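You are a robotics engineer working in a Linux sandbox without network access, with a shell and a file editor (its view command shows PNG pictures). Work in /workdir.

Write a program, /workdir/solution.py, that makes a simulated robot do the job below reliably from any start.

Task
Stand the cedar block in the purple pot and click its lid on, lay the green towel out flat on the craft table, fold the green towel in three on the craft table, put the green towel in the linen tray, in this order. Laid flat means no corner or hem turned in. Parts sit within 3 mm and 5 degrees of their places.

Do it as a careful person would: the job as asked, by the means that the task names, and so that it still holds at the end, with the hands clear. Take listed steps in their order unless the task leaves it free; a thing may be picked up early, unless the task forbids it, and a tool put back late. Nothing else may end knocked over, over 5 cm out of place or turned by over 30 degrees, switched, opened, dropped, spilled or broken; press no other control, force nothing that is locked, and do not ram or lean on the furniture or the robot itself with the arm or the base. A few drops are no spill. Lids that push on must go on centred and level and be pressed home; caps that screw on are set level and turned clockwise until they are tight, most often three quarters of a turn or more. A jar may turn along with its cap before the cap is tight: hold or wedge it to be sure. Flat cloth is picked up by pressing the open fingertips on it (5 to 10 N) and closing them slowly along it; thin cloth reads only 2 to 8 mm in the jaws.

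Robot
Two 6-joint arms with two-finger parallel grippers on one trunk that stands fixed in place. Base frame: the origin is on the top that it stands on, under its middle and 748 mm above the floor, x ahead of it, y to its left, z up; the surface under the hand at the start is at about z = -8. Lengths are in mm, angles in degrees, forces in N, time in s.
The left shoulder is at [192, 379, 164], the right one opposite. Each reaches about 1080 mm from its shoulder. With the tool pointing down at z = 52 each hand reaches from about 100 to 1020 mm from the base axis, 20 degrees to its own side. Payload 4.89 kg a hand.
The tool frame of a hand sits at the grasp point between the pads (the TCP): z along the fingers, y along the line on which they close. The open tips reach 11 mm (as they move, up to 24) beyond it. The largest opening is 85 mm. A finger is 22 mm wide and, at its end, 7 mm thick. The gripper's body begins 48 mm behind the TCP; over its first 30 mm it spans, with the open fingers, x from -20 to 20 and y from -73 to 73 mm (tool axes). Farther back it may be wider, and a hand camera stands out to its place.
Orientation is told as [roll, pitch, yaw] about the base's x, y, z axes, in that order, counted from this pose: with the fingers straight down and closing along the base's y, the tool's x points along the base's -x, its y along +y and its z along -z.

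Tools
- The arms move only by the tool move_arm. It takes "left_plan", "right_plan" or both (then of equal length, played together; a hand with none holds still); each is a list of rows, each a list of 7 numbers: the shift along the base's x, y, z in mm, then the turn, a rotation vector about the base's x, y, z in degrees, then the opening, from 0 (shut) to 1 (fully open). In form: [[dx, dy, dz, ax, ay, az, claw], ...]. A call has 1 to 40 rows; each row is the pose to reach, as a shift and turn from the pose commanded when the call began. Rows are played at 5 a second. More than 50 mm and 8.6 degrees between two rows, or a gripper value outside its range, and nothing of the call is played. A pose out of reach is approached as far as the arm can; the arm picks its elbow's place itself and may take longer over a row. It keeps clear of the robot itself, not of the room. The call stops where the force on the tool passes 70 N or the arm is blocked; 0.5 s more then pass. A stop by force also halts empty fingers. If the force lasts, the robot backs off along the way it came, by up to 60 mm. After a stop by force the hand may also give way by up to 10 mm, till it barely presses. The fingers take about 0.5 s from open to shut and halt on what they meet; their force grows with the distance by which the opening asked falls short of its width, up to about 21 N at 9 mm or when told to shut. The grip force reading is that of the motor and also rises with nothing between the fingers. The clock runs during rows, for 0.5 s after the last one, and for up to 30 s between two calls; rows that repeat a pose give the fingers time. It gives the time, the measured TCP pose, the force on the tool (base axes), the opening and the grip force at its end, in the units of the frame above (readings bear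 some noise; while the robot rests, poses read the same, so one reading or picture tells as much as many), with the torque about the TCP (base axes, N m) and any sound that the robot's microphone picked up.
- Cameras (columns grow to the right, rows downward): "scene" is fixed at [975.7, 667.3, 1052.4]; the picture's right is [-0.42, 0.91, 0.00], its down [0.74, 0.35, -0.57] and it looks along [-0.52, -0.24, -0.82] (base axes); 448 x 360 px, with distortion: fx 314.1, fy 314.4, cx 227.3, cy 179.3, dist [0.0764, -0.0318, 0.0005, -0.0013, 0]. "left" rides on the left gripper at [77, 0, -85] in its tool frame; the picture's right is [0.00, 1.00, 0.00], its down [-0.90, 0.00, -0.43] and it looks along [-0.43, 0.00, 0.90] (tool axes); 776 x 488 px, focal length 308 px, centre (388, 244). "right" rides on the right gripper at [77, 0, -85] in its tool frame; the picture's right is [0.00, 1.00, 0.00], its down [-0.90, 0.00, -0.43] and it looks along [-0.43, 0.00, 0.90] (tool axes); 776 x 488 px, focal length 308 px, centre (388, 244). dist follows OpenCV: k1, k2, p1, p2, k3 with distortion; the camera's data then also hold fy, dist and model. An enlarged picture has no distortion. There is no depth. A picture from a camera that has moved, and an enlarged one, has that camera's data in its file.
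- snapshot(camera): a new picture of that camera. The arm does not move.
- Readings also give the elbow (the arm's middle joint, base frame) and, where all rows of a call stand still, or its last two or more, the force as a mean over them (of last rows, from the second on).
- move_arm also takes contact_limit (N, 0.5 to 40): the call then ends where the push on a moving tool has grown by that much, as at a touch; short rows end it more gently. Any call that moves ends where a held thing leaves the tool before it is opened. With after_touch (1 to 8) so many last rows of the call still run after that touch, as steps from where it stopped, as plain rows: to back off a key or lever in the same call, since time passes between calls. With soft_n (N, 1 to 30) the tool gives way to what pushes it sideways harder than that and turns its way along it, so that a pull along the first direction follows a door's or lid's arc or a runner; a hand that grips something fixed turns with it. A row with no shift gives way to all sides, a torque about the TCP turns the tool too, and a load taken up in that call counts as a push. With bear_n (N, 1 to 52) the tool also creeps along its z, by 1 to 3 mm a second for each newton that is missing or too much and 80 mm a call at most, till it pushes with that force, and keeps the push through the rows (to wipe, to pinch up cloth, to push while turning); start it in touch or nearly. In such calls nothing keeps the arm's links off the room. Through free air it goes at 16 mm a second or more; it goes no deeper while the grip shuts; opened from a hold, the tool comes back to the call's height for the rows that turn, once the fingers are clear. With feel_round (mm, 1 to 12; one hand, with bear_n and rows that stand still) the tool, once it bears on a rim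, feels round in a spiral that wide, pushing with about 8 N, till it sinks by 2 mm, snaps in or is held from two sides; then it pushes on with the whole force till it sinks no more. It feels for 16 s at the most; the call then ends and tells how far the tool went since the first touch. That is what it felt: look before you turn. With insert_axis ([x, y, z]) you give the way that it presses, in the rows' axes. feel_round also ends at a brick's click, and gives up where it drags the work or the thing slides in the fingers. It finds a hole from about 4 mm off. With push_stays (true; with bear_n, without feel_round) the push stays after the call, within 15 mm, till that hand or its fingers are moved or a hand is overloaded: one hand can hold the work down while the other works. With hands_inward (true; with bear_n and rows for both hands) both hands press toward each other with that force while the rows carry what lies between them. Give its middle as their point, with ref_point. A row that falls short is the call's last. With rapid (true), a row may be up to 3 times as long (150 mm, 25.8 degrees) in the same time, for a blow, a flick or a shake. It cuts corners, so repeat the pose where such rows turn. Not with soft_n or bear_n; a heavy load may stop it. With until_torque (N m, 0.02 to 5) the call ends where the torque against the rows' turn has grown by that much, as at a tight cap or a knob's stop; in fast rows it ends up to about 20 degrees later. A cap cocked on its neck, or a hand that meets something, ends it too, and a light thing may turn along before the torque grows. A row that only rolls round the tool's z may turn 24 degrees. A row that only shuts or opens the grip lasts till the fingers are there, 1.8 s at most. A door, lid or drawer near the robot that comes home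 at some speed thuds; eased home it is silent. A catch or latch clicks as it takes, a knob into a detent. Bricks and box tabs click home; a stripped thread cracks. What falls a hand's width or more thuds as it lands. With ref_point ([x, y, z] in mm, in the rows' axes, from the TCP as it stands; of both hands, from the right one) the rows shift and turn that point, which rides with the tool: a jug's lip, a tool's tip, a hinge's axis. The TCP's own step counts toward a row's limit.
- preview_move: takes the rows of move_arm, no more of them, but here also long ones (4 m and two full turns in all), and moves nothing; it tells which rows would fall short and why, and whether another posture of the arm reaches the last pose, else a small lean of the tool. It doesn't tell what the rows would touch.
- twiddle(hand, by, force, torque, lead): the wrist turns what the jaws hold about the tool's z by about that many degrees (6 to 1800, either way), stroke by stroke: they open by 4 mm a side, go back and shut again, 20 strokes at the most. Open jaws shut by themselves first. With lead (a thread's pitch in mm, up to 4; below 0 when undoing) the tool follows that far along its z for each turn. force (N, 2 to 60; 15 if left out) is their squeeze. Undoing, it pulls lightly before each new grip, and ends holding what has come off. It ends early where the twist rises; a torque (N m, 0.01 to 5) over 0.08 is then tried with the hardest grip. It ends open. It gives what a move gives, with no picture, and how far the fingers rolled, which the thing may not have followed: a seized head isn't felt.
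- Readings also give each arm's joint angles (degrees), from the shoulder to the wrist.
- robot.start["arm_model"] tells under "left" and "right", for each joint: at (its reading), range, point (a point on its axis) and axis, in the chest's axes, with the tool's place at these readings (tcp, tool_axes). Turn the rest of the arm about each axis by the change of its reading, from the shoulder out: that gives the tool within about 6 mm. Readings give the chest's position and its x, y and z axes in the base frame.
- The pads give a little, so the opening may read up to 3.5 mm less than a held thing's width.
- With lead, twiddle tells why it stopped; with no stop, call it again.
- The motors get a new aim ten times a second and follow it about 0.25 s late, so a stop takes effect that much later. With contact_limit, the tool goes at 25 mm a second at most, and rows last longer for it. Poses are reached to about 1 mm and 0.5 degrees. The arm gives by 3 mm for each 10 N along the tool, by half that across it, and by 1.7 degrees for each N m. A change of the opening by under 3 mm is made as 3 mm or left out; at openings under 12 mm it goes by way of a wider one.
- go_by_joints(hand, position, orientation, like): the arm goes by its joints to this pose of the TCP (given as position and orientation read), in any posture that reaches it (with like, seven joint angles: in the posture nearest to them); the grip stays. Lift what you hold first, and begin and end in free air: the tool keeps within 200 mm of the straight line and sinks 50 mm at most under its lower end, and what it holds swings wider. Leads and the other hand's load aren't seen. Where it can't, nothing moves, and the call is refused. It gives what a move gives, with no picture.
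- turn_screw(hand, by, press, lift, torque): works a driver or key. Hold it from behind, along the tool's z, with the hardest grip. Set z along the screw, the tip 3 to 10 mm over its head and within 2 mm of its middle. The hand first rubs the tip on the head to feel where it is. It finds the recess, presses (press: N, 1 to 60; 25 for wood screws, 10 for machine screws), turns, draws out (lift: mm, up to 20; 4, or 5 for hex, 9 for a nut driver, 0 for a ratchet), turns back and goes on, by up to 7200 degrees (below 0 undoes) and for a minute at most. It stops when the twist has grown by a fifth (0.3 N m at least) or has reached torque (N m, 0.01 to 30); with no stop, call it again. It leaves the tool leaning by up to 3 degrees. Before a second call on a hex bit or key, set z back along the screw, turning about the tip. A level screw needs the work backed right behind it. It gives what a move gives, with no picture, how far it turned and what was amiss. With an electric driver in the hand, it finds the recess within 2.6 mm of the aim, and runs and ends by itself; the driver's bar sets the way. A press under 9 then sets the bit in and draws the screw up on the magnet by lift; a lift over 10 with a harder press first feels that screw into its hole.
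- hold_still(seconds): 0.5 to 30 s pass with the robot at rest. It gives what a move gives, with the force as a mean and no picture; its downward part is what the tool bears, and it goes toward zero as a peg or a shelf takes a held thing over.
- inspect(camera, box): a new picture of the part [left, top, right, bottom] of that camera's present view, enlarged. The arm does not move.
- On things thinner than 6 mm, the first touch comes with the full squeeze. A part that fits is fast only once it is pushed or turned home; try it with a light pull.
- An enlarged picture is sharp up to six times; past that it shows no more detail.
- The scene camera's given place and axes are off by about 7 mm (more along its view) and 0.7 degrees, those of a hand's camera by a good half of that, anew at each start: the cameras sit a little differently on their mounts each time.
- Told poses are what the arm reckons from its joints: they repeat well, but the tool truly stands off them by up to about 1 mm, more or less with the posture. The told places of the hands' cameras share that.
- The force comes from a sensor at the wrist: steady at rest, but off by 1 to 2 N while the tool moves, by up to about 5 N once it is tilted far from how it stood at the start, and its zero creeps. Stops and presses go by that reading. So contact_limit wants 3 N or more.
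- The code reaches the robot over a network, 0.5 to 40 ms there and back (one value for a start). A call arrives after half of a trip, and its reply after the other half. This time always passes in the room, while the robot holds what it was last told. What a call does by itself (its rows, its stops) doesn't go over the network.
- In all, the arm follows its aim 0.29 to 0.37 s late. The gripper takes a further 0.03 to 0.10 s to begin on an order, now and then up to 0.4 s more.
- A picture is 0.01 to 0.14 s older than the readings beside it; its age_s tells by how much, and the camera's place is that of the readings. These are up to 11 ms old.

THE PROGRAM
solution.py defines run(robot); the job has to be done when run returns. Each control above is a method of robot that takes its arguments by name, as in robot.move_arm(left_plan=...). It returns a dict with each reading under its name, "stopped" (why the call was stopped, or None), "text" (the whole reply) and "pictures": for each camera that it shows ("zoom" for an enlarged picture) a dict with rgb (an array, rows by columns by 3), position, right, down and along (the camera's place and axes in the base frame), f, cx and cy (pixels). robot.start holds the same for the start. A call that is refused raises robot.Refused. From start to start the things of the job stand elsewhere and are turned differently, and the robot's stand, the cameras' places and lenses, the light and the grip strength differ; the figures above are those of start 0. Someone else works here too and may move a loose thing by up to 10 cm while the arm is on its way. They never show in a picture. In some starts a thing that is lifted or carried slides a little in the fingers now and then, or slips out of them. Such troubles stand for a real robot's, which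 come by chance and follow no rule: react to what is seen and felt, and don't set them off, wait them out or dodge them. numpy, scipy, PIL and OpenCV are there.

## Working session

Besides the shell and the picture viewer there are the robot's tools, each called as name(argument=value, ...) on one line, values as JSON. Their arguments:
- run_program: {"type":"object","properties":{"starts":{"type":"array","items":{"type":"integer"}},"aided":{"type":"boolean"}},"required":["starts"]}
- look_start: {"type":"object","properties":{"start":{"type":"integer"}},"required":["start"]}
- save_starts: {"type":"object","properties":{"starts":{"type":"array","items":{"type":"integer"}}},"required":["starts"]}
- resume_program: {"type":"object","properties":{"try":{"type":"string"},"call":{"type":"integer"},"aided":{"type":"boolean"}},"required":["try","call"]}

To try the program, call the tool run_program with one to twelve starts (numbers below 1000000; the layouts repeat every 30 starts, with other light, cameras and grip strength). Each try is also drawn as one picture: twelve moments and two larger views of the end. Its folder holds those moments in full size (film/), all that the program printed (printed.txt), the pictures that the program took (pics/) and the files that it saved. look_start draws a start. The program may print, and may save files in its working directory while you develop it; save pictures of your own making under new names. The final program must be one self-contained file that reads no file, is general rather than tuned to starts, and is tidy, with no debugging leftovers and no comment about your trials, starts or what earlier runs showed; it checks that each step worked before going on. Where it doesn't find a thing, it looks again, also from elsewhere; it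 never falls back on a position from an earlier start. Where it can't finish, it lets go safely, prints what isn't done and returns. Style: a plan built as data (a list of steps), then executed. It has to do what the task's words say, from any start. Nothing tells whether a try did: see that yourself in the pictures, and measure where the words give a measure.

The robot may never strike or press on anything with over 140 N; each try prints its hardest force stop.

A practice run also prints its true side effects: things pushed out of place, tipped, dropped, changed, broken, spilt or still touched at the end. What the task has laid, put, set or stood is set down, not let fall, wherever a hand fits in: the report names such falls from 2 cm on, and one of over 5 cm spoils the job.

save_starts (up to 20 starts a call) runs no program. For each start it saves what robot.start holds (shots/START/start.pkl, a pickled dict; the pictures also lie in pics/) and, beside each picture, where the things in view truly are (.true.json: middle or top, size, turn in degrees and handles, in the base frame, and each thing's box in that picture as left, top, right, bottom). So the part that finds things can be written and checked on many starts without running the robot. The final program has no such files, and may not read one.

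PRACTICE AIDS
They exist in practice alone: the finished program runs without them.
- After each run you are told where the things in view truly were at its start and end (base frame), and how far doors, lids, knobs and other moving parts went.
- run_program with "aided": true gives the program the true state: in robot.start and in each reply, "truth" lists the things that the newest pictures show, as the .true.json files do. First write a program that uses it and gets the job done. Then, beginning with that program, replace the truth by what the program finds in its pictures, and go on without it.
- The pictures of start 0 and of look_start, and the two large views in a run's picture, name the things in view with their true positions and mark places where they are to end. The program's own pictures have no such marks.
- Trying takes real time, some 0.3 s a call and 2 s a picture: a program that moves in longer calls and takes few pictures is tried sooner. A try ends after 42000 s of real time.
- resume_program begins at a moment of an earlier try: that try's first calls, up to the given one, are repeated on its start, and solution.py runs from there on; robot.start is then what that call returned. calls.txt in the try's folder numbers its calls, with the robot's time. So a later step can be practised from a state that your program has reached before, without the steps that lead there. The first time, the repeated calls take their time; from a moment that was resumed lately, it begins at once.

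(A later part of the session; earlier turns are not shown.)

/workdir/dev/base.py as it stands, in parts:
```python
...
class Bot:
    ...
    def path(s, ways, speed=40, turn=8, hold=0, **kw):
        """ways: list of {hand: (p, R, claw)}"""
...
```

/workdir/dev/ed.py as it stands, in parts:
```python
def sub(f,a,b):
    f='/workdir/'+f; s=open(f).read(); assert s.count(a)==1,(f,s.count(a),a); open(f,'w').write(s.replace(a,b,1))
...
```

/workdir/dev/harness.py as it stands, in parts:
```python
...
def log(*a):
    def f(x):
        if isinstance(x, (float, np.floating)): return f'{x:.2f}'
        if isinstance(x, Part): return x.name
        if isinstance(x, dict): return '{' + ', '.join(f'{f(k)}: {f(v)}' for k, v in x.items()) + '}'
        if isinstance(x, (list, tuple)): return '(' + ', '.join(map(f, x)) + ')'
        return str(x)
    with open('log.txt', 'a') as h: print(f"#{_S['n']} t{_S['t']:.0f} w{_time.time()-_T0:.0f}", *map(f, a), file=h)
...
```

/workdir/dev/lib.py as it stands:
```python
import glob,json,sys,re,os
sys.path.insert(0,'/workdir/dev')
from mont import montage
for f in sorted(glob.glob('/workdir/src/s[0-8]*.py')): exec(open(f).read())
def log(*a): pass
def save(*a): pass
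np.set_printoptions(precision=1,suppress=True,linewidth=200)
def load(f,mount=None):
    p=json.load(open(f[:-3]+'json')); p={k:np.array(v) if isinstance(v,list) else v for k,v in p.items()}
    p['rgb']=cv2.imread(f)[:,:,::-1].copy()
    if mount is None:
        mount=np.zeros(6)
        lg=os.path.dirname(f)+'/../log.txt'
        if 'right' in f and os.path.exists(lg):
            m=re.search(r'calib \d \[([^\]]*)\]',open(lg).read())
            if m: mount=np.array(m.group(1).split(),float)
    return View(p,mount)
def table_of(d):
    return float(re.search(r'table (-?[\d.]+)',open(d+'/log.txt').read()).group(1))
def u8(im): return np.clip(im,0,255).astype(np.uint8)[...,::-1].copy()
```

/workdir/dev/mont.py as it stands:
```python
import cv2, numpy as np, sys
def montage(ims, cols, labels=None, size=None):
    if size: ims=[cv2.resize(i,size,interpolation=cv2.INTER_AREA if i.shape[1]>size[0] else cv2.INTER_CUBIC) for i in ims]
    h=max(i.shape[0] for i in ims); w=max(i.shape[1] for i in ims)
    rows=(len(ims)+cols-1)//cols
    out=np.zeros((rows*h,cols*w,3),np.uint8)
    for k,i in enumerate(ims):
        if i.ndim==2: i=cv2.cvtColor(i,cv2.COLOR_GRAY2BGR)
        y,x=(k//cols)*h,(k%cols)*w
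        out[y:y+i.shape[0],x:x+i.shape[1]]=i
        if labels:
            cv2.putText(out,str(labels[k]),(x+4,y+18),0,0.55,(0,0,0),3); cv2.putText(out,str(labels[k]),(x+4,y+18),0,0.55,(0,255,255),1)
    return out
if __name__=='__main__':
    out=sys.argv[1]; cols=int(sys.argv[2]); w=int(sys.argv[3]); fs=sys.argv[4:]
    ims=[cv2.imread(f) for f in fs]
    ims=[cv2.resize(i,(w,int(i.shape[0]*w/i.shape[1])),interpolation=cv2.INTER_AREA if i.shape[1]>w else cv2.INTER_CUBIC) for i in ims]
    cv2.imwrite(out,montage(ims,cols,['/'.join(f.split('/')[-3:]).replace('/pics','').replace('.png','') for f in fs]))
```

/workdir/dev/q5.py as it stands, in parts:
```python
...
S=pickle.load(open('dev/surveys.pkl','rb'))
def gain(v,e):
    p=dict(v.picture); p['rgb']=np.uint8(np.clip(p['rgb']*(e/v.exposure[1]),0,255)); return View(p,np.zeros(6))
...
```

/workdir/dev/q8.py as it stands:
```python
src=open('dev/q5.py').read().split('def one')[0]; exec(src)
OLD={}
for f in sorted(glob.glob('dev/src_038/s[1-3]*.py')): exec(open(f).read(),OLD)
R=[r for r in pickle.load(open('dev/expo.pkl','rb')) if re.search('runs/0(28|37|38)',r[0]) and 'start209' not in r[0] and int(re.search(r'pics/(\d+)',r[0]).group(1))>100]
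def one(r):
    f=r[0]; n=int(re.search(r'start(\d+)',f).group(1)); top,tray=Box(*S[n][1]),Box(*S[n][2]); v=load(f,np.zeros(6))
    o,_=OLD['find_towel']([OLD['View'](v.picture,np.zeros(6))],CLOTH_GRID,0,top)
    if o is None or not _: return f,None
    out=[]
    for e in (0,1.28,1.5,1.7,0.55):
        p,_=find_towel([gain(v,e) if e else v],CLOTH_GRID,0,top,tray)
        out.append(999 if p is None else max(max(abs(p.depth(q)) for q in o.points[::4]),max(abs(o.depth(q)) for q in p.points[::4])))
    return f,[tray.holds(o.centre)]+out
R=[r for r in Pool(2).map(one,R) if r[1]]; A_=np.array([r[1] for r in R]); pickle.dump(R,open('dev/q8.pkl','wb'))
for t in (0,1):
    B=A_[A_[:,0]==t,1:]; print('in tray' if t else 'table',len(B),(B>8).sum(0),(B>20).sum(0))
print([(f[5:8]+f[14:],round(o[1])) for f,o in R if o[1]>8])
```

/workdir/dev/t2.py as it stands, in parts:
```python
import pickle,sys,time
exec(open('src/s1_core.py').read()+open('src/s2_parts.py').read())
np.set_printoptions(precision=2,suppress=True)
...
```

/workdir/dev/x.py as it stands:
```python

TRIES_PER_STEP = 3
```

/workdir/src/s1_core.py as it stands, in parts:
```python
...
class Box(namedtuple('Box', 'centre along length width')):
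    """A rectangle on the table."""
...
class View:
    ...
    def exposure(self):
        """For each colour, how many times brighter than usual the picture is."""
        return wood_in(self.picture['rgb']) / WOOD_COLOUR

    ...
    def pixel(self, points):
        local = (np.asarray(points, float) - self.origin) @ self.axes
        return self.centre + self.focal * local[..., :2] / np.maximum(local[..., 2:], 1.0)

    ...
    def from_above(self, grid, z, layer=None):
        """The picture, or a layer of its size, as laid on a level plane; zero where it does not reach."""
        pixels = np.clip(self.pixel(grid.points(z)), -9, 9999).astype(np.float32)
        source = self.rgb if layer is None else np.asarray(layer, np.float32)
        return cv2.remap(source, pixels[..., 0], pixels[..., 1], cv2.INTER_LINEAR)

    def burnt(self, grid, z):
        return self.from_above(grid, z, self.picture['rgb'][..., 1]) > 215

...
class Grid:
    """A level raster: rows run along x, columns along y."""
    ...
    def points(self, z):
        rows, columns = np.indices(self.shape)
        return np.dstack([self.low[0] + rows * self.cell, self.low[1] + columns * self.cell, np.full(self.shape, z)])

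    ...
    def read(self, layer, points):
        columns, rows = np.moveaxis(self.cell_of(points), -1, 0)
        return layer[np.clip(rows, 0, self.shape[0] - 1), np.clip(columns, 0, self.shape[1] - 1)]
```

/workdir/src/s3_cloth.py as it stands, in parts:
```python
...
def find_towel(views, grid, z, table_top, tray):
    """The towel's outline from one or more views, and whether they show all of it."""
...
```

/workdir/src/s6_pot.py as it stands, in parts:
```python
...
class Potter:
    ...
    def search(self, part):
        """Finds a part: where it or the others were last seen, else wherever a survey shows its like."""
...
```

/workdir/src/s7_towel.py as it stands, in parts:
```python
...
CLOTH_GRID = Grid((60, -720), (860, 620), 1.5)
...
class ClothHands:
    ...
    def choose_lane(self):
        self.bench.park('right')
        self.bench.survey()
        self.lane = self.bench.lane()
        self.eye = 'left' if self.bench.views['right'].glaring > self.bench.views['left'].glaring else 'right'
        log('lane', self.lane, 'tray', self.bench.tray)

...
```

```bash
cd /workdir && cat > dev/q9.py <<'EOF'
src=open('dev/q5.py').read().split('def one')[0]; exec(src)
R=pickle.load(open('dev/q8.pkl','rb')); ims=[];L=[]
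import random; random.seed(1)
for k,e,cnt,intray in eval(sys.argv[1]):
    c=[(f,o) for f,o in R if o[k]>12 and o[0]==intray]; random.shuffle(c)
    for f,o in c[:cnt]:
        n=int(re.search(r'start(\d+)',f).group(1)); top,tray=Box(*S[n][1]),Box(*S[n][2]); v=load(f,np.zeros(6)); v=gain(v,e) if e else v
        p,_=find_towel([v],CLOTH_GRID,0,top,tray); im=u8(v.picture['rgb'])
        if p: cv2.polylines(im,[np.int32(v.pixel(np.column_stack([p.points,0*p.points[:,0]])))],True,(255,0,0),2)
        ims.append(im); L.append(f'{n}/{f[-13:-4]} {v.exposure.mean():.2f}')
cv2.imwrite('view/a.png',montage(ims,5,L,(310,195)))
EOF
python3 dev/q9.py "((1,0,2,0),(2,1.28,3,0),(3,1.5,5,0),(4,1.7,4,0),(5,0.55,4,0),(2,1.28,2,1))"
```

```text
(no output)
```

View /workdir/view/a.png

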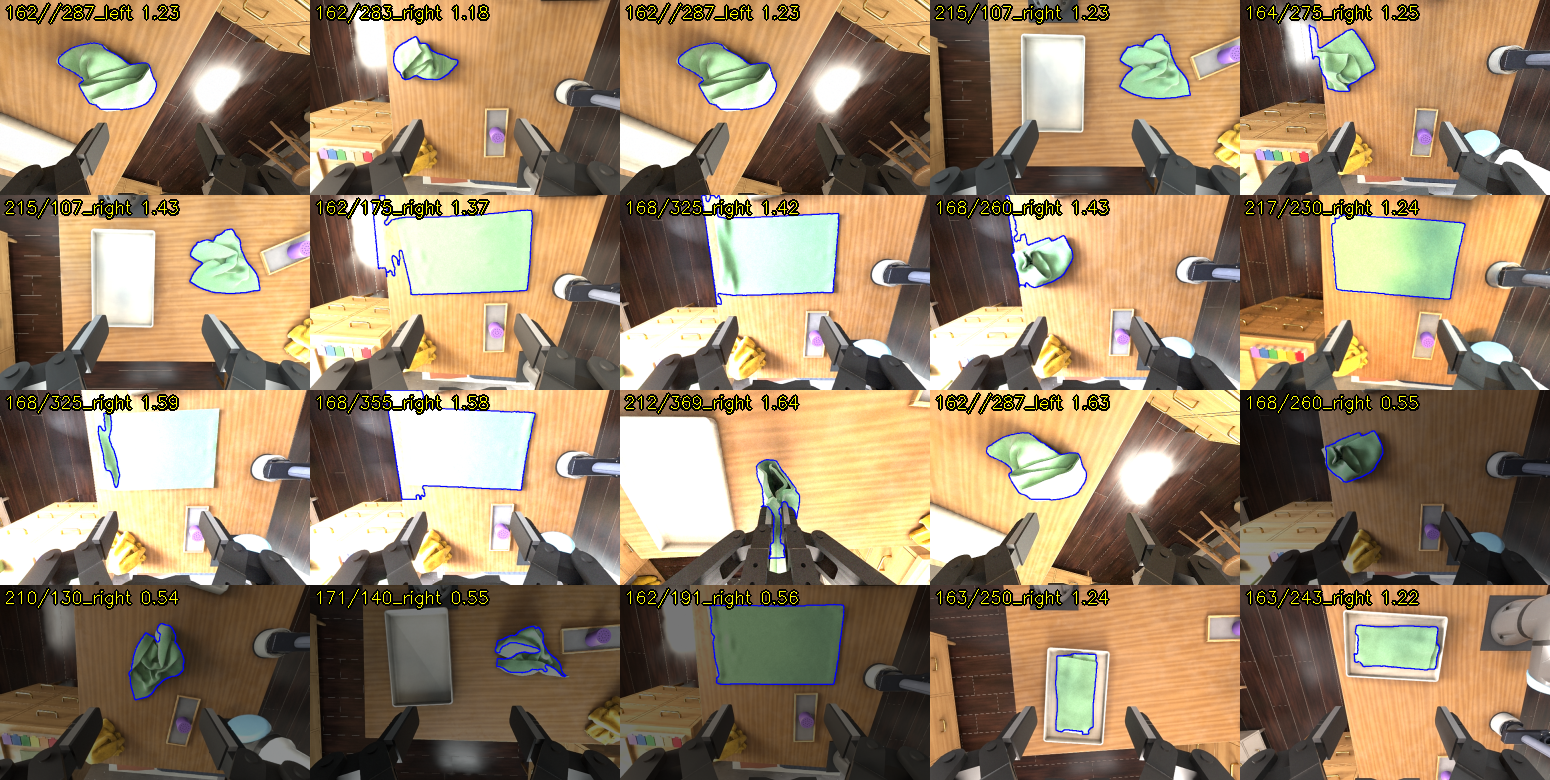

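```bash
cd /workdir && cat > /tmp/e.py <<'EOF'
exec(open('dev/ed.py').read())
sub('src/s1_core.py',"[..., 1]) > 215","[..., 1]) > 215 * min(1, self.exposure[1] + 0.1)")
sub('src/s7_towel.py',"        self.eye = 'left' if self.bench.views['right'].glaring > self.bench.views['left'].glaring else 'right'\n",
"""        left, right = (view.exposure.mean() for view in self.bench.views.values())
        self.eye = 'left' if right > max(1.18, left + 0.15) else 'right'
        log('eye', self.eye, left, right)
""")
EOF
python3 /tmp/e.py; python3 dev/q8.py; sed -i 's/= 3/= 4/' dev/x.py; sh dev/build.sh dev/x.py
```

```text
table 198 [ 2 10 26 33 12] [ 2  5 13 20  6]
in tray 56 [ 1  8 41 56  2] [ 0  5 28 54  1]
[('028162/pics/283_right.png', 63), ('028162/pics/287_left.png', 66), ('028167/pics/216_left.png', 13)]
```

run_program(starts=[209,210,358,317,324,343], aided=true)

```text
start 209: the program ran to its end; ended at 627 s after 394 calls; force stops 0; side effects: none; picture: runs/048_start209/film.png
truly, at the start (base frame, mm): moth guard pot middle [298.0, 346.0, 13.0], turned -95.0 degrees; cedar block middle [289.0, 409.0, 15.0], turned 58.0 degrees; vented lid middle [290.0, 261.0, 12.0], turned -95.0 degrees; green towel middle [412.0, 104.0, 17.0], its own corners [[340.0, 51.0, -3.0], [403.0, -9.0, -3.0], [454.0, 28.0, 1.0], [496.0, 287.0, 5.0]], 30% lying open; linen top [412.0, -317.0, 0.0], turned -92.0 degrees; small yellow t-shirt middle [655.0, 429.0, 26.0], its own corners (two of the hem, then the upper outer ends) [[576.0, 430.0, -4.0], [648.0, 433.0, -4.0], [698.0, 328.0, -5.0], [605.0, 509.0, -5.0]], the middle of its top edge [737.0, 401.0, -1.0], 21% lying open; little grey board middle [298.0, 346.0, 0.0], turned -95.0 degrees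; linen tray middle [412.0, -317.0, 12.0], turned -92.0 degrees; sock organiser middle [555.0, -5.0, -117.0], turned -94.0 degrees; beige project tray middle [555.0, -5.0, -133.0], turned -94.0 degrees; bead organiser red lid middle [859.0, 435.0, 40.0], turned to -0.0 degrees (shut 0.0, open 110.0)
truly, at the end (base frame, mm): moth guard pot middle [298.0, 347.0, 13.0], turned -95.0 degrees; vented lid middle [298.0, 347.0, 31.0], turned -95.0 degrees; green towel middle [413.0, -324.0, 11.0], its own corners [[555.0, -410.0, 20.0], [270.0, -399.0, 19.0], [265.0, -252.0, 9.0], [556.0, -275.0, 26.0]], 33% lying open; craft table top [340.0, 8.0, -6.0], turned -94.0 degrees; linen top [412.0, -317.0, 0.0], turned -92.0 degrees; linen tray middle [412.0, -317.0, 12.0], turned -92.0 degrees; small yellow t-shirt middle [655.0, 429.0, 26.0], its own corners (two of the hem, then the upper outer ends) [[576.0, 430.0, -4.0], [648.0, 433.0, -4.0], [698.0, 328.0, -5.0], [605.0, 509.0, -5.0]], the middle of its top edge [737.0, 401.0, -1.0], 21% lying open; little grey board middle [298.0, 346.0, 0.0], turned -95.0 degrees
truly, parts that move: bead organiser red lid turns from 0 (shut) to 110 (open) degrees: -0 at the start, -0 to -0 on the way, -0 at the end; bead organiser orange lid turns from 0 (shut) to 110 (open) degrees: -0 at the start, -0 to -0 on the way, -0 at the end; bead organiser yellow lid turns from 0 (shut) to 110 (open) degrees: -0 at the start, -0 to -0 on the way, -0 at the end; bead organiser green lid turns from 0 (shut) to 110 (open) degrees: -0 at the start, -0 to -0 on the way, -0 at the end; bead organiser blue lid turns from 0 (shut) to 110 (open) degrees: -0 at the start, -0 to -0 on the way, -0 at the end
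click the lid on: the lid has not clicked on
click the lid on: the lid has not clicked on
All steps are done.

start 210: the program ran to its end; ended at 519 s after 261 calls; force stops 0; side effects: none; picture: runs/048_start210/film.png
truly, at the start (base frame, mm): moth guard pot middle [304.0, 341.0, 17.0], turned -100.0 degrees; cedar block middle [297.0, 432.0, 19.0], turned 81.0 degrees; vented lid middle [289.0, 257.0, 15.0], turned -100.0 degrees; green towel middle [413.0, 57.0, 20.0], its own corners [[349.0, 12.0, 1.0], [403.0, -55.0, 1.0], [434.0, -18.0, 5.0], [513.0, 234.0, 11.0]], 28% lying open; linen top [349.0, -316.0, 4.0], turned -104.0 degrees; linen tray middle [349.0, -316.0, 15.0], turned -104.0 degrees
truly, at the end (base frame, mm): moth guard pot middle [304.0, 341.0, 17.0], turned -100.0 degrees; vented lid middle [304.0, 341.0, 34.0], turned -100.0 degrees; green towel middle [371.0, -309.0, 14.0], its own corners [[247.0, -213.0, 26.0], [523.0, -288.0, 30.0], [491.0, -424.0, 27.0], [215.0, -353.0, 21.0]], 34% lying open; craft table top [337.0, 22.0, -2.0], turned -96.0 degrees; linen top [349.0, -316.0, 4.0], turned -104.0 degrees; linen tray middle [349.0, -316.0, 15.0], turned -104.0 degrees; small yellow t-shirt middle [669.0, 430.0, 30.0], its own corners (two of the hem, then the upper outer ends) [[590.0, 433.0, -1.0], [663.0, 434.0, -1.0], [708.0, 326.0, -1.0], [623.0, 512.0, -1.0]], the middle of its top edge [750.0, 398.0, 3.0], 21% lying open; little grey board middle [304.0, 341.0, 3.0], turned -100.0 degrees
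truly, parts that move: bead organiser red lid turns from 0 (shut) to 110 (open) degrees: -0 at the start, -0 to -0 on the way, -0 at the end; bead organiser orange lid turns from 0 (shut) to 110 (open) degrees: -0 at the start, -0 to -0 on the way, -0 at the end; bead organiser yellow lid turns from 0 (shut) to 110 (open) degrees: -0 at the start, -0 to -0 on the way, -0 at the end; bead organiser green lid turns from 0 (shut) to 110 (open) degrees: -0 at the start, -0 to -0 on the way, -0 at the end; bead organiser blue lid turns from 0 (shut) to 110 (open) degrees: -0 at the start, -0 to -0 on the way, -0 at the end; bead organiser purple lid turns from 0 (shut) to 110 (open) degrees: -0 at the start, -0 to -0 on the way, -0 at the end
lay the towel out flat: a move was refused: row 1 steps farther than a row can; nothing moved
All steps are done.

start 358: the program ran to its end; ended at 386 s after 216 calls; force stops 0; side effects: none; picture: runs/048_start358/film.png
truly, at the start (base frame, mm): moth guard pot middle [284.0, 209.0, 12.0], turned 172.0 degrees; cedar block middle [292.0, 285.0, 14.0], turned -107.0 degrees; vented lid middle [244.0, 127.0, 10.0], turned -107.0 degrees; green towel middle [344.0, -53.0, 15.0], its own corners [[277.0, -80.0, -5.0], [311.0, -155.0, -5.0], [349.0, -119.0, 9.0], [487.0, 97.0, 6.0]], 30% lying open; craft table top [304.0, -121.0, -7.0], turned -96.0 degrees; linen top [383.0, -473.0, -1.0], turned -93.0 degrees; small yellow t-shirt middle [639.0, 284.0, 24.0], its own corners (two of the hem, then the upper outer ends) [[560.0, 288.0, -6.0], [632.0, 288.0, -6.0], [677.0, 180.0, -6.0], [593.0, 366.0, -6.0]], the middle of its top edge [719.0, 252.0, -2.0], 21% lying open; linen tray middle [383.0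, -473.0, 10.0], turned -93.0 degrees; little grey board middle [269.0, 208.0, -2.0], turned -107.0 degrees; bead organiser red lid middle [842.0, 280.0, 38.0], turned to -0.0 degrees (shut 0.0, open 110.0); white sock roll middle [678.0, 184.0, -113.0], turned 151.0 degrees; pink sock roll middle [668.0, 100.0, -113.0], turned 104.0 degrees; bead organiser orange lid middle [882.0, 276.0, 38.0], turned to -0.0 degrees (shut 0.0, open 110.0)
truly, at the end (base frame, mm): moth guard pot middle [285.0, 210.0, 12.0], turned 172.0 degrees; vented lid middle [285.0, 210.0, 29.0], turned -107.0 degrees; green towel middle [369.0, -466.0, 10.0], its own corners [[509.0, -556.0, 27.0], [223.0, -533.0, 28.0], [232.0, -385.0, 16.0], [520.0, -417.0, 16.0]], 33% lying open; craft table top [304.0, -121.0, -7.0], turned -96.0 degrees; linen top [383.0, -473.0, -1.0], turned -93.0 degrees; linen tray middle [383.0, -473.0, 10.0], turned -93.0 degrees; small yellow t-shirt middle [639.0, 284.0, 24.0], its own corners (two of the hem, then the upper outer ends) [[560.0, 288.0, -6.0], [632.0, 288.0, -6.0], [677.0, 180.0, -6.0], [593.0, 366.0, -6.0]], the middle of its top edge [719.0, 252.0, -2.0], 21% lying open; little grey board middle [269.0, 209.0, -2.0], turned -107.0 degrees
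truly, parts that move: bead organiser red lid turns from 0 (shut) to 110 (open) degrees: -0 at the start, -0 to -0 on the way, -0 at the end; bead organiser orange lid turns from 0 (shut) to 110 (open) degrees: -0 at the start, -0 to -0 on the way, -0 at the end; bead organiser yellow lid turns from 0 (shut) to 110 (open) degrees: -0 at the start, -0 to -0 on the way, -0 at the end
All steps are done.

start 317: the program ran to its end; ended at 403 s after 223 calls; force stops 0; side effects: none; picture: runs/048_start317/film.png
truly, at the start (base frame, mm): moth guard pot middle [277.0, 421.0, 11.0], turned -100.0 degrees; cedar block middle [291.0, 500.0, 13.0], turned -100.0 degrees; vented lid middle [249.0, 338.0, 10.0], turned 37.0 degrees; green towel middle [353.0, 148.0, 16.0], its own corners [[281.0, 125.0, -5.0], [306.0, 47.0, -5.0], [335.0, 64.0, 26.0], [515.0, 271.0, 12.0]], 28% lying open; craft table top [337.0, 100.0, -8.0], turned -93.0 degrees; linen top [346.0, -267.0, -2.0], turned -85.0 degrees; linen tray middle [346.0, -267.0, 10.0], turned -85.0 degrees
truly, at the end (base frame, mm): moth guard pot middle [277.0, 421.0, 11.0], turned -100.0 degrees; vented lid middle [277.0, 421.0, 29.0], turned 37.0 degrees; green towel middle [339.0, -261.0, 9.0], its own corners [[498.0, -312.0, 14.0], [219.0, -367.0, 22.0], [182.0, -223.0, 16.0], [469.0, -173.0, 20.0]], 33% lying open; craft table top [337.0, 100.0, -8.0], turned -93.0 degrees; linen top [346.0, -267.0, -2.0], turned -85.0 degrees; linen tray middle [346.0, -267.0, 10.0], turned -85.0 degrees; small yellow t-shirt middle [647.0, 524.0, 24.0], its own corners (two of the hem, then the upper outer ends) [[568.0, 524.0, -6.0], [640.0, 528.0, -6.0], [691.0, 423.0, -7.0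], [596.0, 604.0, -7.0]], the middle of its top edge [729.0, 497.0, -3.0], 21% lying open; little grey board middle [277.0, 421.0, -2.0], turned -100.0 degrees
truly, parts that move: bead organiser red lid turns from 0 (shut) to 110 (open) degrees: -0 at the start, -0 to -0 on the way, -0 at the end; bead organiser orange lid turns from 0 (shut) to 110 (open) degrees: -0 at the start, -0 to -0 on the way, -0 at the end; bead organiser yellow lid turns from 0 (shut) to 110 (open) degrees: -0 at the start, -0 to -0 on the way, -0 at the end
All steps are done.

start 324: the program ran to its end; ended at 324 s after 183 calls; force stops 0; side effects: none; picture: runs/048_start324/film.png
truly, at the start (base frame, mm): moth guard pot middle [276.0, 284.0, 16.0], turned -105.0 degrees; cedar block middle [284.0, 373.0, 18.0], turned 148.0 degrees; vented lid middle [254.0, 201.0, 15.0], turned -105.0 degrees; green towel middle [331.0, -3.0, 21.0], its own corners [[267.0, -49.0, 0.0], [323.0, -116.0, 0.0], [346.0, -97.0, 20.0], [413.0, 150.0, 3.0]], 23% lying open; craft table top [346.0, -34.0, -3.0], turned -93.0 degrees; linen top [411.0, -378.0, 3.0], turned -88.0 degrees; small yellow t-shirt middle [659.0, 388.0, 29.0], its own corners (two of the hem, then the upper outer ends) [[580.0, 388.0, -1.0], [652.0, 392.0, -1.0], [702.0, 287.0, -2.0], [609.0, 468.0, -2.0]], the middle of its top edge [741.0, 361.0, 2.0], 21% lying open; bead organiser red lid middle [863.0, 395.0, 43.0], turned to -0.0 degrees (shut 0.0, open 110.0); bead organiser orange lid middle [902.0, 393.0, 43.0], turned to -0.0 degrees (shut 0.0, open 110.0); bead organiser yellow lid middle [942.0, 391.0, 43.0], turned to -0.0 degrees (shut 0.0, open 110.0); bead organiser middle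 [962.0, 391.0, 29.0], turned -3.0 degrees; bead organiser green lid middle [982.0, 388.0, 43.0], turned to -0.0 degrees (shut 0.0, open 110.0); linen tray middle [411.0, -378.0, 15.0], turned -88.0 degrees; bead organiser blue lid middle [1021.0, 386.0, 43.0], turned to -0.0 degrees (shut 0.0, open 110.0); knitted square middle [963.0, 554.0, 20.0], its own corners [[871.0, 465.0, 21.0], [1048.0, 462.0, 20.0], [1052.0, 639.0, 20.0], [875.0, 642.0, 20.0]], 100% lying open; bead organiser purple lid middle [1061.0, 384.0, 43.0], turned to -0.0 degrees (shut 0.0, open 110.0)
truly, at the end (base frame, mm): moth guard pot middle [275.0, 283.0, 16.0], turned -105.0 degrees; vented lid middle [275.0, 283.0, 34.0], turned -105.0 degrees; green towel middle [413.0, -381.0, 14.0], its own corners [[560.0, -464.0, 20.0], [273.0, -457.0, 16.0], [266.0, -316.0, 14.0], [560.0, -313.0, 17.0]], 33% lying open; craft table top [346.0, -34.0, -3.0], turned -93.0 degrees; linen top [411.0, -378.0, 3.0], turned -88.0 degrees; linen tray middle [411.0, -378.0, 15.0], turned -88.0 degrees; small yellow t-shirt middle [659.0, 388.0, 29.0], its own corners (two of the hem, then the upper outer ends) [[580.0, 388.0, -1.0], [652.0, 392.0, -1.0], [702.0, 287.0, -2.0], [609.0, 468.0, -2.0]], the middle of its top edge [741.0, 361.0, 2.0], 21% lying open; little grey board middle [276.0, 284.0, 3.0], turned -105.0 degrees
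truly, parts that move: bead organiser red lid turns from 0 (shut) to 110 (open) degrees: -0 at the start, -0 to -0 on the way, -0 at the end; bead organiser orange lid turns from 0 (shut) to 110 (open) degrees: -0 at the start, -0 to -0 on the way, -0 at the end; bead organiser yellow lid turns from 0 (shut) to 110 (open) degrees: -0 at the start, -0 to -0 on the way, -0 at the end; bead organiser green lid turns from 0 (shut) to 110 (open) degrees: -0 at the start, -0 to -0 on the way, -0 at the end; bead organiser blue lid turns from 0 (shut) to 110 (open) degrees: -0 at the start, -0 to -0 on the way, -0 at the end; bead organiser purple lid turns from 0 (shut) to 110 (open) degrees: -0 at the start, -0 to -0 on the way, -0 at the end
All steps are done.

start 343: the program ran to its end; ended at 697 s after 491 calls; force stops 0; side effects: none; picture: runs/048_start343/film.png
truly, at the start (base frame, mm): moth guard pot middle [233.0, 211.0, 14.0], turned -88.0 degrees; cedar block middle [211.0, 302.0, 16.0], turned 40.0 degrees; vented lid middle [236.0, 126.0, 13.0], turned -88.0 degrees; green towel middle [406.0, -61.0, 17.0], its own corners [[341.0, -102.0, -2.0], [388.0, -170.0, -2.0], [510.0, -174.0, 24.0], [518.0, 110.0, 11.0]], 33% lying open; linen top [509.0, -430.0, 1.0], turned -93.0 degrees; linen tray middle [509.0, -430.0, 13.0], turned -93.0 degrees; small yellow t-shirt middle [576.0, 361.0, 27.0], its own corners (two of the hem, then the upper outer ends) [[498.0, 351.0, -3.0], [569.0, 364.0, -3.0], [633.0, 267.0, -4.0], [516.0, 434.0, -4.0]], the middle of its top edge [662.0, 345.0, 0.0], 21% lying open; long divider middle [561.0, -373.0, -120.0], turned 4.0 degrees; long divider middle [564.0, -414.0, -120.0], turned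 4.0 degrees; blue sock roll middle [647.0, 102.0, -111.0], turned 67.0 degrees; pink sock roll middle [640.0, 186.0, -111.0], turned 114.0 degrees; bead organiser red lid middle [777.0, 396.0, 41.0], turned to -0.0 degrees (shut 0.0, open 110.0); white sock roll middle [634.0, 271.0, -111.0], turned 161.0 degrees; little grey board middle [233.0, 211.0, 1.0], turned -88.0 degrees
truly, at the end (base frame, mm): moth guard pot middle [234.0, 211.0, 14.0], turned -88.0 degrees; cedar block middle [234.0, 212.0, 20.0], turned 38.0 degrees; vented lid middle [230.0, 127.0, 13.0], turned -92.0 degrees; green towel middle [406.0, -61.0, 17.0], its own corners [[341.0, -102.0, -2.0], [388.0, -170.0, -2.0], [510.0, -174.0, 24.0], [518.0, 110.0, 11.0]], 33% lying open; linen top [509.0, -430.0, 1.0], turned -93.0 degrees; little grey board middle [234.0, 211.0, 1.0], turned -88.0 degrees; small yellow t-shirt middle [576.0, 361.0, 27.0], its own corners (two of the hem, then the upper outer ends) [[498.0, 351.0, -3.0], [569.0, 364.0, -3.0], [633.0, 267.0, -4.0], [516.0, 434.0, -4.0]], the middle of its top edge [662.0, 345.0, 0.0], 21% lying open; sock organiser middle [538.0, -82.0, -116.0], turned -86.0 degrees
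truly, parts that move: bead organiser red lid turns from 0 (shut) to 110 (open) degrees: -0 at the start, -0 to -0 on the way, -0 at the end
click the lid on: the lid has not clicked on
click the lid on: the lid has not clicked on
click the lid on: the lid has not clicked on
click the lid on: the lid has not clicked on
Not done: click the lid on; find room for the towel; lay the towel out flat; fold its far third over; fold its near third over; put it in the linen tray
```

```bash
cd /workdir && sh dev/sum.sh 048 | sed 's/\(putback \)\+/putbacks /'; grep -h eye runs/048*/log.txt; for s in 343 209; do sed -n '/STEP click/,$p' runs/048_start$s/log.txt | grep -E "held| pot |putting" | cut -c1-130 | head -6; done; grep -B4 "TROUBLE" runs/048_start210/log.txt | cut -c1-150; ls runs/048_start343/pics/*.png | sed 's/.*pics.//; s/.png//; s/_right//' | head -30 | tr '\n' ' '
```

```text
== 209 [426. 20.], [1. 0.]
   putbacks 
   !#173 click the lid on the lid has not clicked on
   putbacks 
   !#272 click the lid on the lid has not clicked on
   |LAY [0.30] p3.6 p4.8 s568 p3.6 s263 [0.99] f12 |F1 p4.4/4.8 [0.69] f6 |F2 p4.4/4.4 [0.35] f9 |STOW [0.35] p11.2/13.6 [0.33] f15
== 210 [426. 30.], [1. 0.]
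   |LAY [0.28] p4.5 p2.8 s437 s440 p4.5 s566 p4.5 s252 
   !#150 lay the towel out flat a move was refused: row 1 steps farther than a row can; nothing mov
   |LAY [0.41] p6.5 p2.8 s553 p3.5 s243 [1.00] f11 |F1 p4.0/6.0 [0.67] f11 |F2 p5.2/4.8 [0.35] f9 |STOW [0.35] p11.5/9.2 [0.34] f14
== 317 [426. 90.], [1. 0.]
   |LAY [0.28] p6.4 p6.4 s572 p4.4 s269 [0.99] f14 p4.0/4.4 [1.00] f8 |F1 p4.8/6.4 [0.68] f13 |F2 p5.6/4.4 [0.35] f10 |STOW [0.35] p14.4/13.6 [0.33] f12
== 324 [434. -50.], [1. 0.]
   |LAY [0.23] p3.9 p6.4 s572 p3.9 s269 [1.00] f6 |F1 p4.5/4.8 [0.69] f8 |F2 p6.7/5.9 [0.34] f12 |STOW [0.34] p18.5/10.9 [0.33] f19
== 343 
   putbacks 
   !#175 click the lid on the lid has not clicked on
   putbacks 
   !#279 click the lid on the lid has not clicked on
   putbacks 
   !#383 click the lid on the lid has not clicked on
   putbacks 
   !#487 click the lid on the lid has not clicked on
  
== 358 [ 402. -110.], [1. 0.]
   |LAY [0.30] p2.8 p6.0 s568 p3.6 s266 [0.99] f17 p6.0/6.0 [1.00] f9 |F1 p4.8/5.6 [0.68] f11 |F2 p4.0/4.4 [0.35] f11 |STOW [0.35] p10.4/10.0 [0.33] f17
#283 t410 w493 eye left 0.98 1.58
#88 t129 w193 eye right 0.78 0.91
#107 t151 w174 eye right 0.95 1.02
#83 t120 w178 eye right 0.82 0.71
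#99 t140 w206 eye right 1.40 1.04
#90 t107 w126 pot [232.8 210.7  26.6] [232.8 210.8  26.6]
#90 t107 w126 held lid [239.4 140.4  63.7] None
#90 t107 w126 putting back
#110 t136 w165 pot [232.7 211.   26.6] [232.9 210.9  26.6]
#110 t136 w165 held lid [238.7 140.3  64.1] None
#110 t136 w165 putting back
#64 t87 w100 pot [297.9 345.6  26.7] [298.1 345.7  26.7]
#64 t87 w100 held lid [304.5 274.7  64.1] None
#64 t87 w100 putting back
#90 t126 w147 pot [298.2 345.6  26.7] [298.  345.4  26.7]
#90 t126 w147 held lid [304.6 275.4  64.6] None
#90 t126 w147 putting back
#142 t256 w847 pinch {left: (4.50, [578.5 114.1   1. ])}
#145 t265 w910 stretch True 251.78
#147 t277 w1001 hanging [139.1 146.2 510.1] [142.7 -86.2 491.2]
#148 t277 w1002    T ((146, -85, 497), (143, 145, 514), (164, 210, 67), (218, -22, 61)) 0.12 524.00
#150 t285 w1065 TROUBLE lay the towel out flat a move was refused: row 1 steps farther than a row can; nothing moved
000_left 000 000_scene 002_left 003 013 017 020 024 027 031 034 038 052 060 070 073 088 092 095 099 106 116 119 123 130 140 143 146 153 
```

```bash
cd /workdir && grep -A3 "TROUBLE" runs/048_start210/log.txt | cut -c1-150; cat > dev/r1.py <<'EOF'
exec(open('dev/lib.py').read())
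import pickle
# every picture of a held part
H=[]
for d in sorted(glob.glob('runs/0[2-9]*')):
    if not os.path.exists(d+'/log.txt'): continue
    held=re.findall(r'held (lid|cedar block) \[ *(\S+) +(\S+) +(\S+?) *\] (\S)',open(d+'/log.txt').read())
    if not held: continue
    P={f:json.load(open(f[:-3]+'json')) for f in sorted(glob.glob(d+'/pics/*right.png'))}; used=set()
    for name,x,y,z,ok in held:
        h=np.array([x,y,z],float)
        for f,p in P.items():
            loc=(h-p['position'])@np.column_stack([p[k] for k in('right','down','along')])
            if f not in used and abs(loc[0])<9 and 105<loc[2]<135 and 8<loc[1]<48:
                used.add(f); H.append((f,name,h,ok!='N')); break
pickle.dump(H,open('dev/held.pkl','wb'))
L=[h for h in H if h[1]=='lid']; print(len(L),[h[0][5:17] for h in L if not h[3]][::4])
ims=[];lab=[]
for f,_,h,ok in [h for h in L if not h[3]][::9]+[h for h in L if h[3]][-4:]:
    v=load(f); g=Grid(h[:2]-50,h[:2]+50,0.33); ims.append(u8(v.from_above(g,h[2]))); lab.append(f[14:17]+str(ok)+'%.1f'%v.exposure.mean())
cv2.imwrite('view/a.png',montage(ims,4,lab))
EOF
python3 dev/r1.py
```

```text
#150 t285 w1065 TROUBLE lay the towel out flat a move was refused: row 1 steps farther than a row can; nothing moved
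#151 t285 w1066    T ((230, -99, 437), (239, 160, 450), (161, 218, 1), (195, -73, 13)) 0.15 457.00
#160 t307 w1177 STEP lay the towel out flat
#165 t315 w1184    T ((526, -32, 1), (638, 37, 6), (235, 34, 1), (235, -2, 16)) 0.41 48.00
66 ['028_start165', '048_start209', '048_start209', '048_start343', '048_start343', '048_start343', '048_start343', '048_start343']
```

View /workdir/view/a.png

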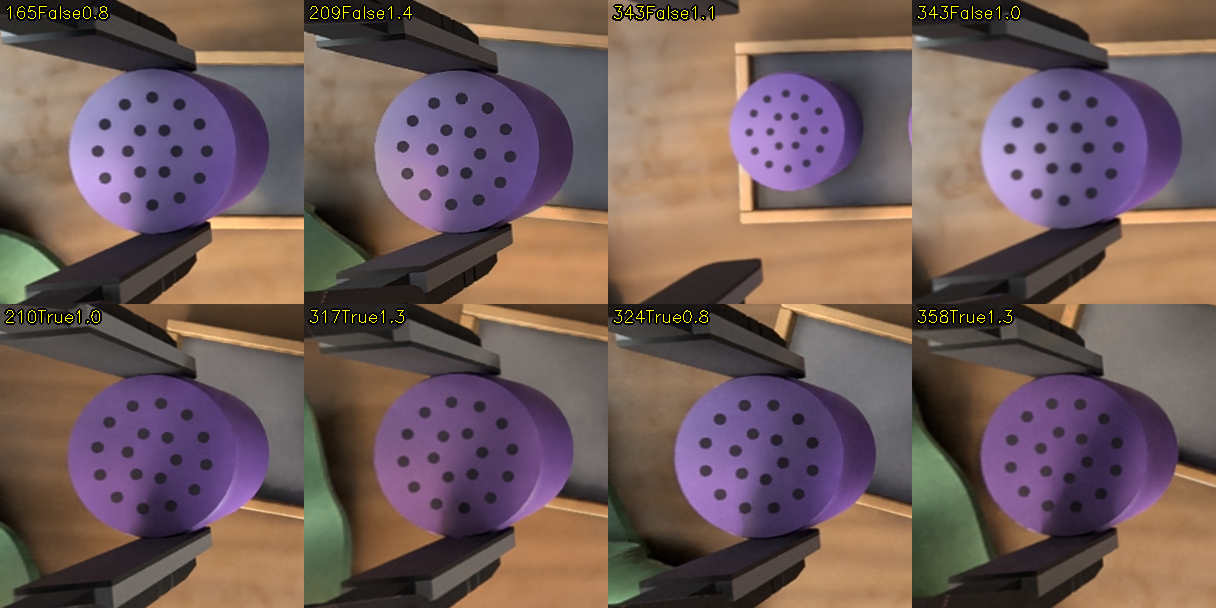

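```bash
cd /workdir && sed -n '143,152p' runs/048_start210/calls.txt | tr '\n' ';'; grep -B9 "TROUBLE" runs/048_start210/log.txt | cut -c1-150 | head -6; python3 dev/mont.py view/a.png 2 448 $(ls runs/048_start210/pics/*scene.png | sed -n 2,3p)
```

```text
143 257.3 s move_arm;144 263.0 s move_arm;145 264.8 s move_arm;146 273.5 s move_arm;147 276.6 s move_arm;148 276.6 s snapshot;149 285.4 s move_arm;150 285.4 s snapshot;151 287.2 s move_arm;152 287.2 s preview_move;#125 t217 w626    T ((750, 30, 261), (607, 17, 42), (326, 39, 4), (513, 7, 1)) 0.39 268.00
#129 t226 w671 pinch {left: (4.50, [361.9  23.6   2.3])}
#131 t234 w725 stretch True 565.79
#138 t248 w801 corner left [584.1 149.8] -100.20 99.22
#138 t248 w801    T ((732, -65, 36), (588, 155, 2), (194, -16, 1), (323, 73, 1)) 0.61 43.00
#142 t256 w847 pinch {left: (4.50, [578.5 114.1   1. ])}
```

View /workdir/view/a.png

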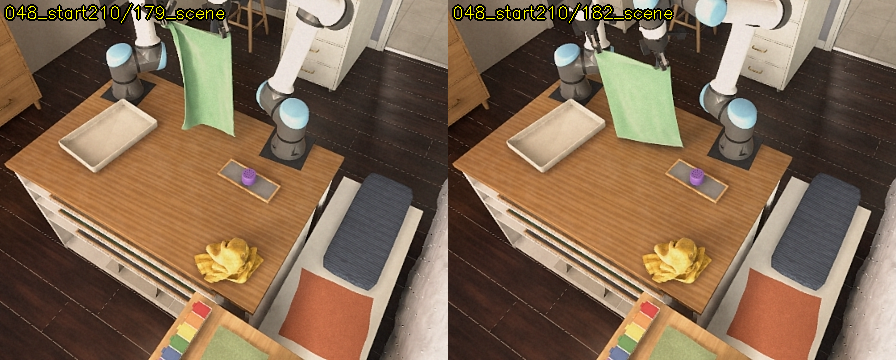

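```bash
cd /workdir; ls; wc -l src/*; cat dev/build.sh dev/final.py; cat dev/ed.py
```

```text
dev
pics
runs
shots
solution.py
src
start0
view
  229 src/s1_core.py
  205 src/s2_parts.py
  135 src/s3_cloth.py
  185 src/s4_arms.py
   94 src/s5_scene.py
  257 src/s6_pot.py
  518 src/s7_towel.py
   53 src/s9_plan.py
 1676 total
cd /workdir; cat src/s[0-9]*.py dev/harness.py $1 > solution.py; python3 -c "import ast;ast.parse(open('solution.py').read())"
"""Builds the clean solution.py from src/, and lists names that are never used."""
import ast, glob, re, collections
text = ''.join(open(f).read() for f in sorted(glob.glob('/workdir/src/s[0-9]*.py')))
lines = [l for l in text.split('\n') if not re.match(r'\s*(log|truth|peek|save)\(', l)]
text = '\n'.join(lines).rstrip('\n') + '\n'
text = re.sub(r'\n{4,}', '\n\n\n', text)
tree = ast.parse(text)
assert not re.search(r'(?<![\w.])(log|truth|peek|save)\(', text), re.findall(r'.*(?<![\w.])(?:log|truth|peek|save)\(.*', text)
open('/workdir/solution.py', 'w').write(text)
count = collections.Counter(re.findall(r'\w+', text))
names = set()
for n in ast.walk(tree):
    if isinstance(n, (ast.FunctionDef, ast.ClassDef)): names.add(n.name)
    elif isinstance(n, ast.Name) and isinstance(n.ctx, ast.Store): names.add(n.id)
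    elif isinstance(n, ast.Attribute) and isinstance(n.ctx, ast.Store): names.add(n.attr)
    elif isinstance(n, ast.alias): names.add(n.asname or n.name)
print('once only:', sorted(n for n in names if count[n] < 2))
for fn in ast.walk(tree):
    if isinstance(fn, ast.FunctionDef):
        st = {n.id for n in ast.walk(fn) if isinstance(n, ast.Name) and isinstance(n.ctx, ast.Store)} | {a.arg for a in fn.args.args}
        ld = {n.id for n in ast.walk(fn) if isinstance(n, ast.Name) and isinstance(n.ctx, ast.Load)}
        if st - ld - {'_', 'self'}: print('unused in', fn.name, st - ld - {'_', 'self'})
print(len(text.split('\n')), 'lines; longest', max(map(len, text.split('\n'))))
def sub(f,a,b):
    f='/workdir/'+f; s=open(f).read(); assert s.count(a)==1,(f,s.count(a),a); open(f,'w').write(s.replace(a,b,1))
def between(f,a,b,new):
    f='/workdir/'+f; s=open(f).read(); i=s.index(a); j=s.index(b,i+1); open(f,'w').write(s[:i]+new+s[j:])
```

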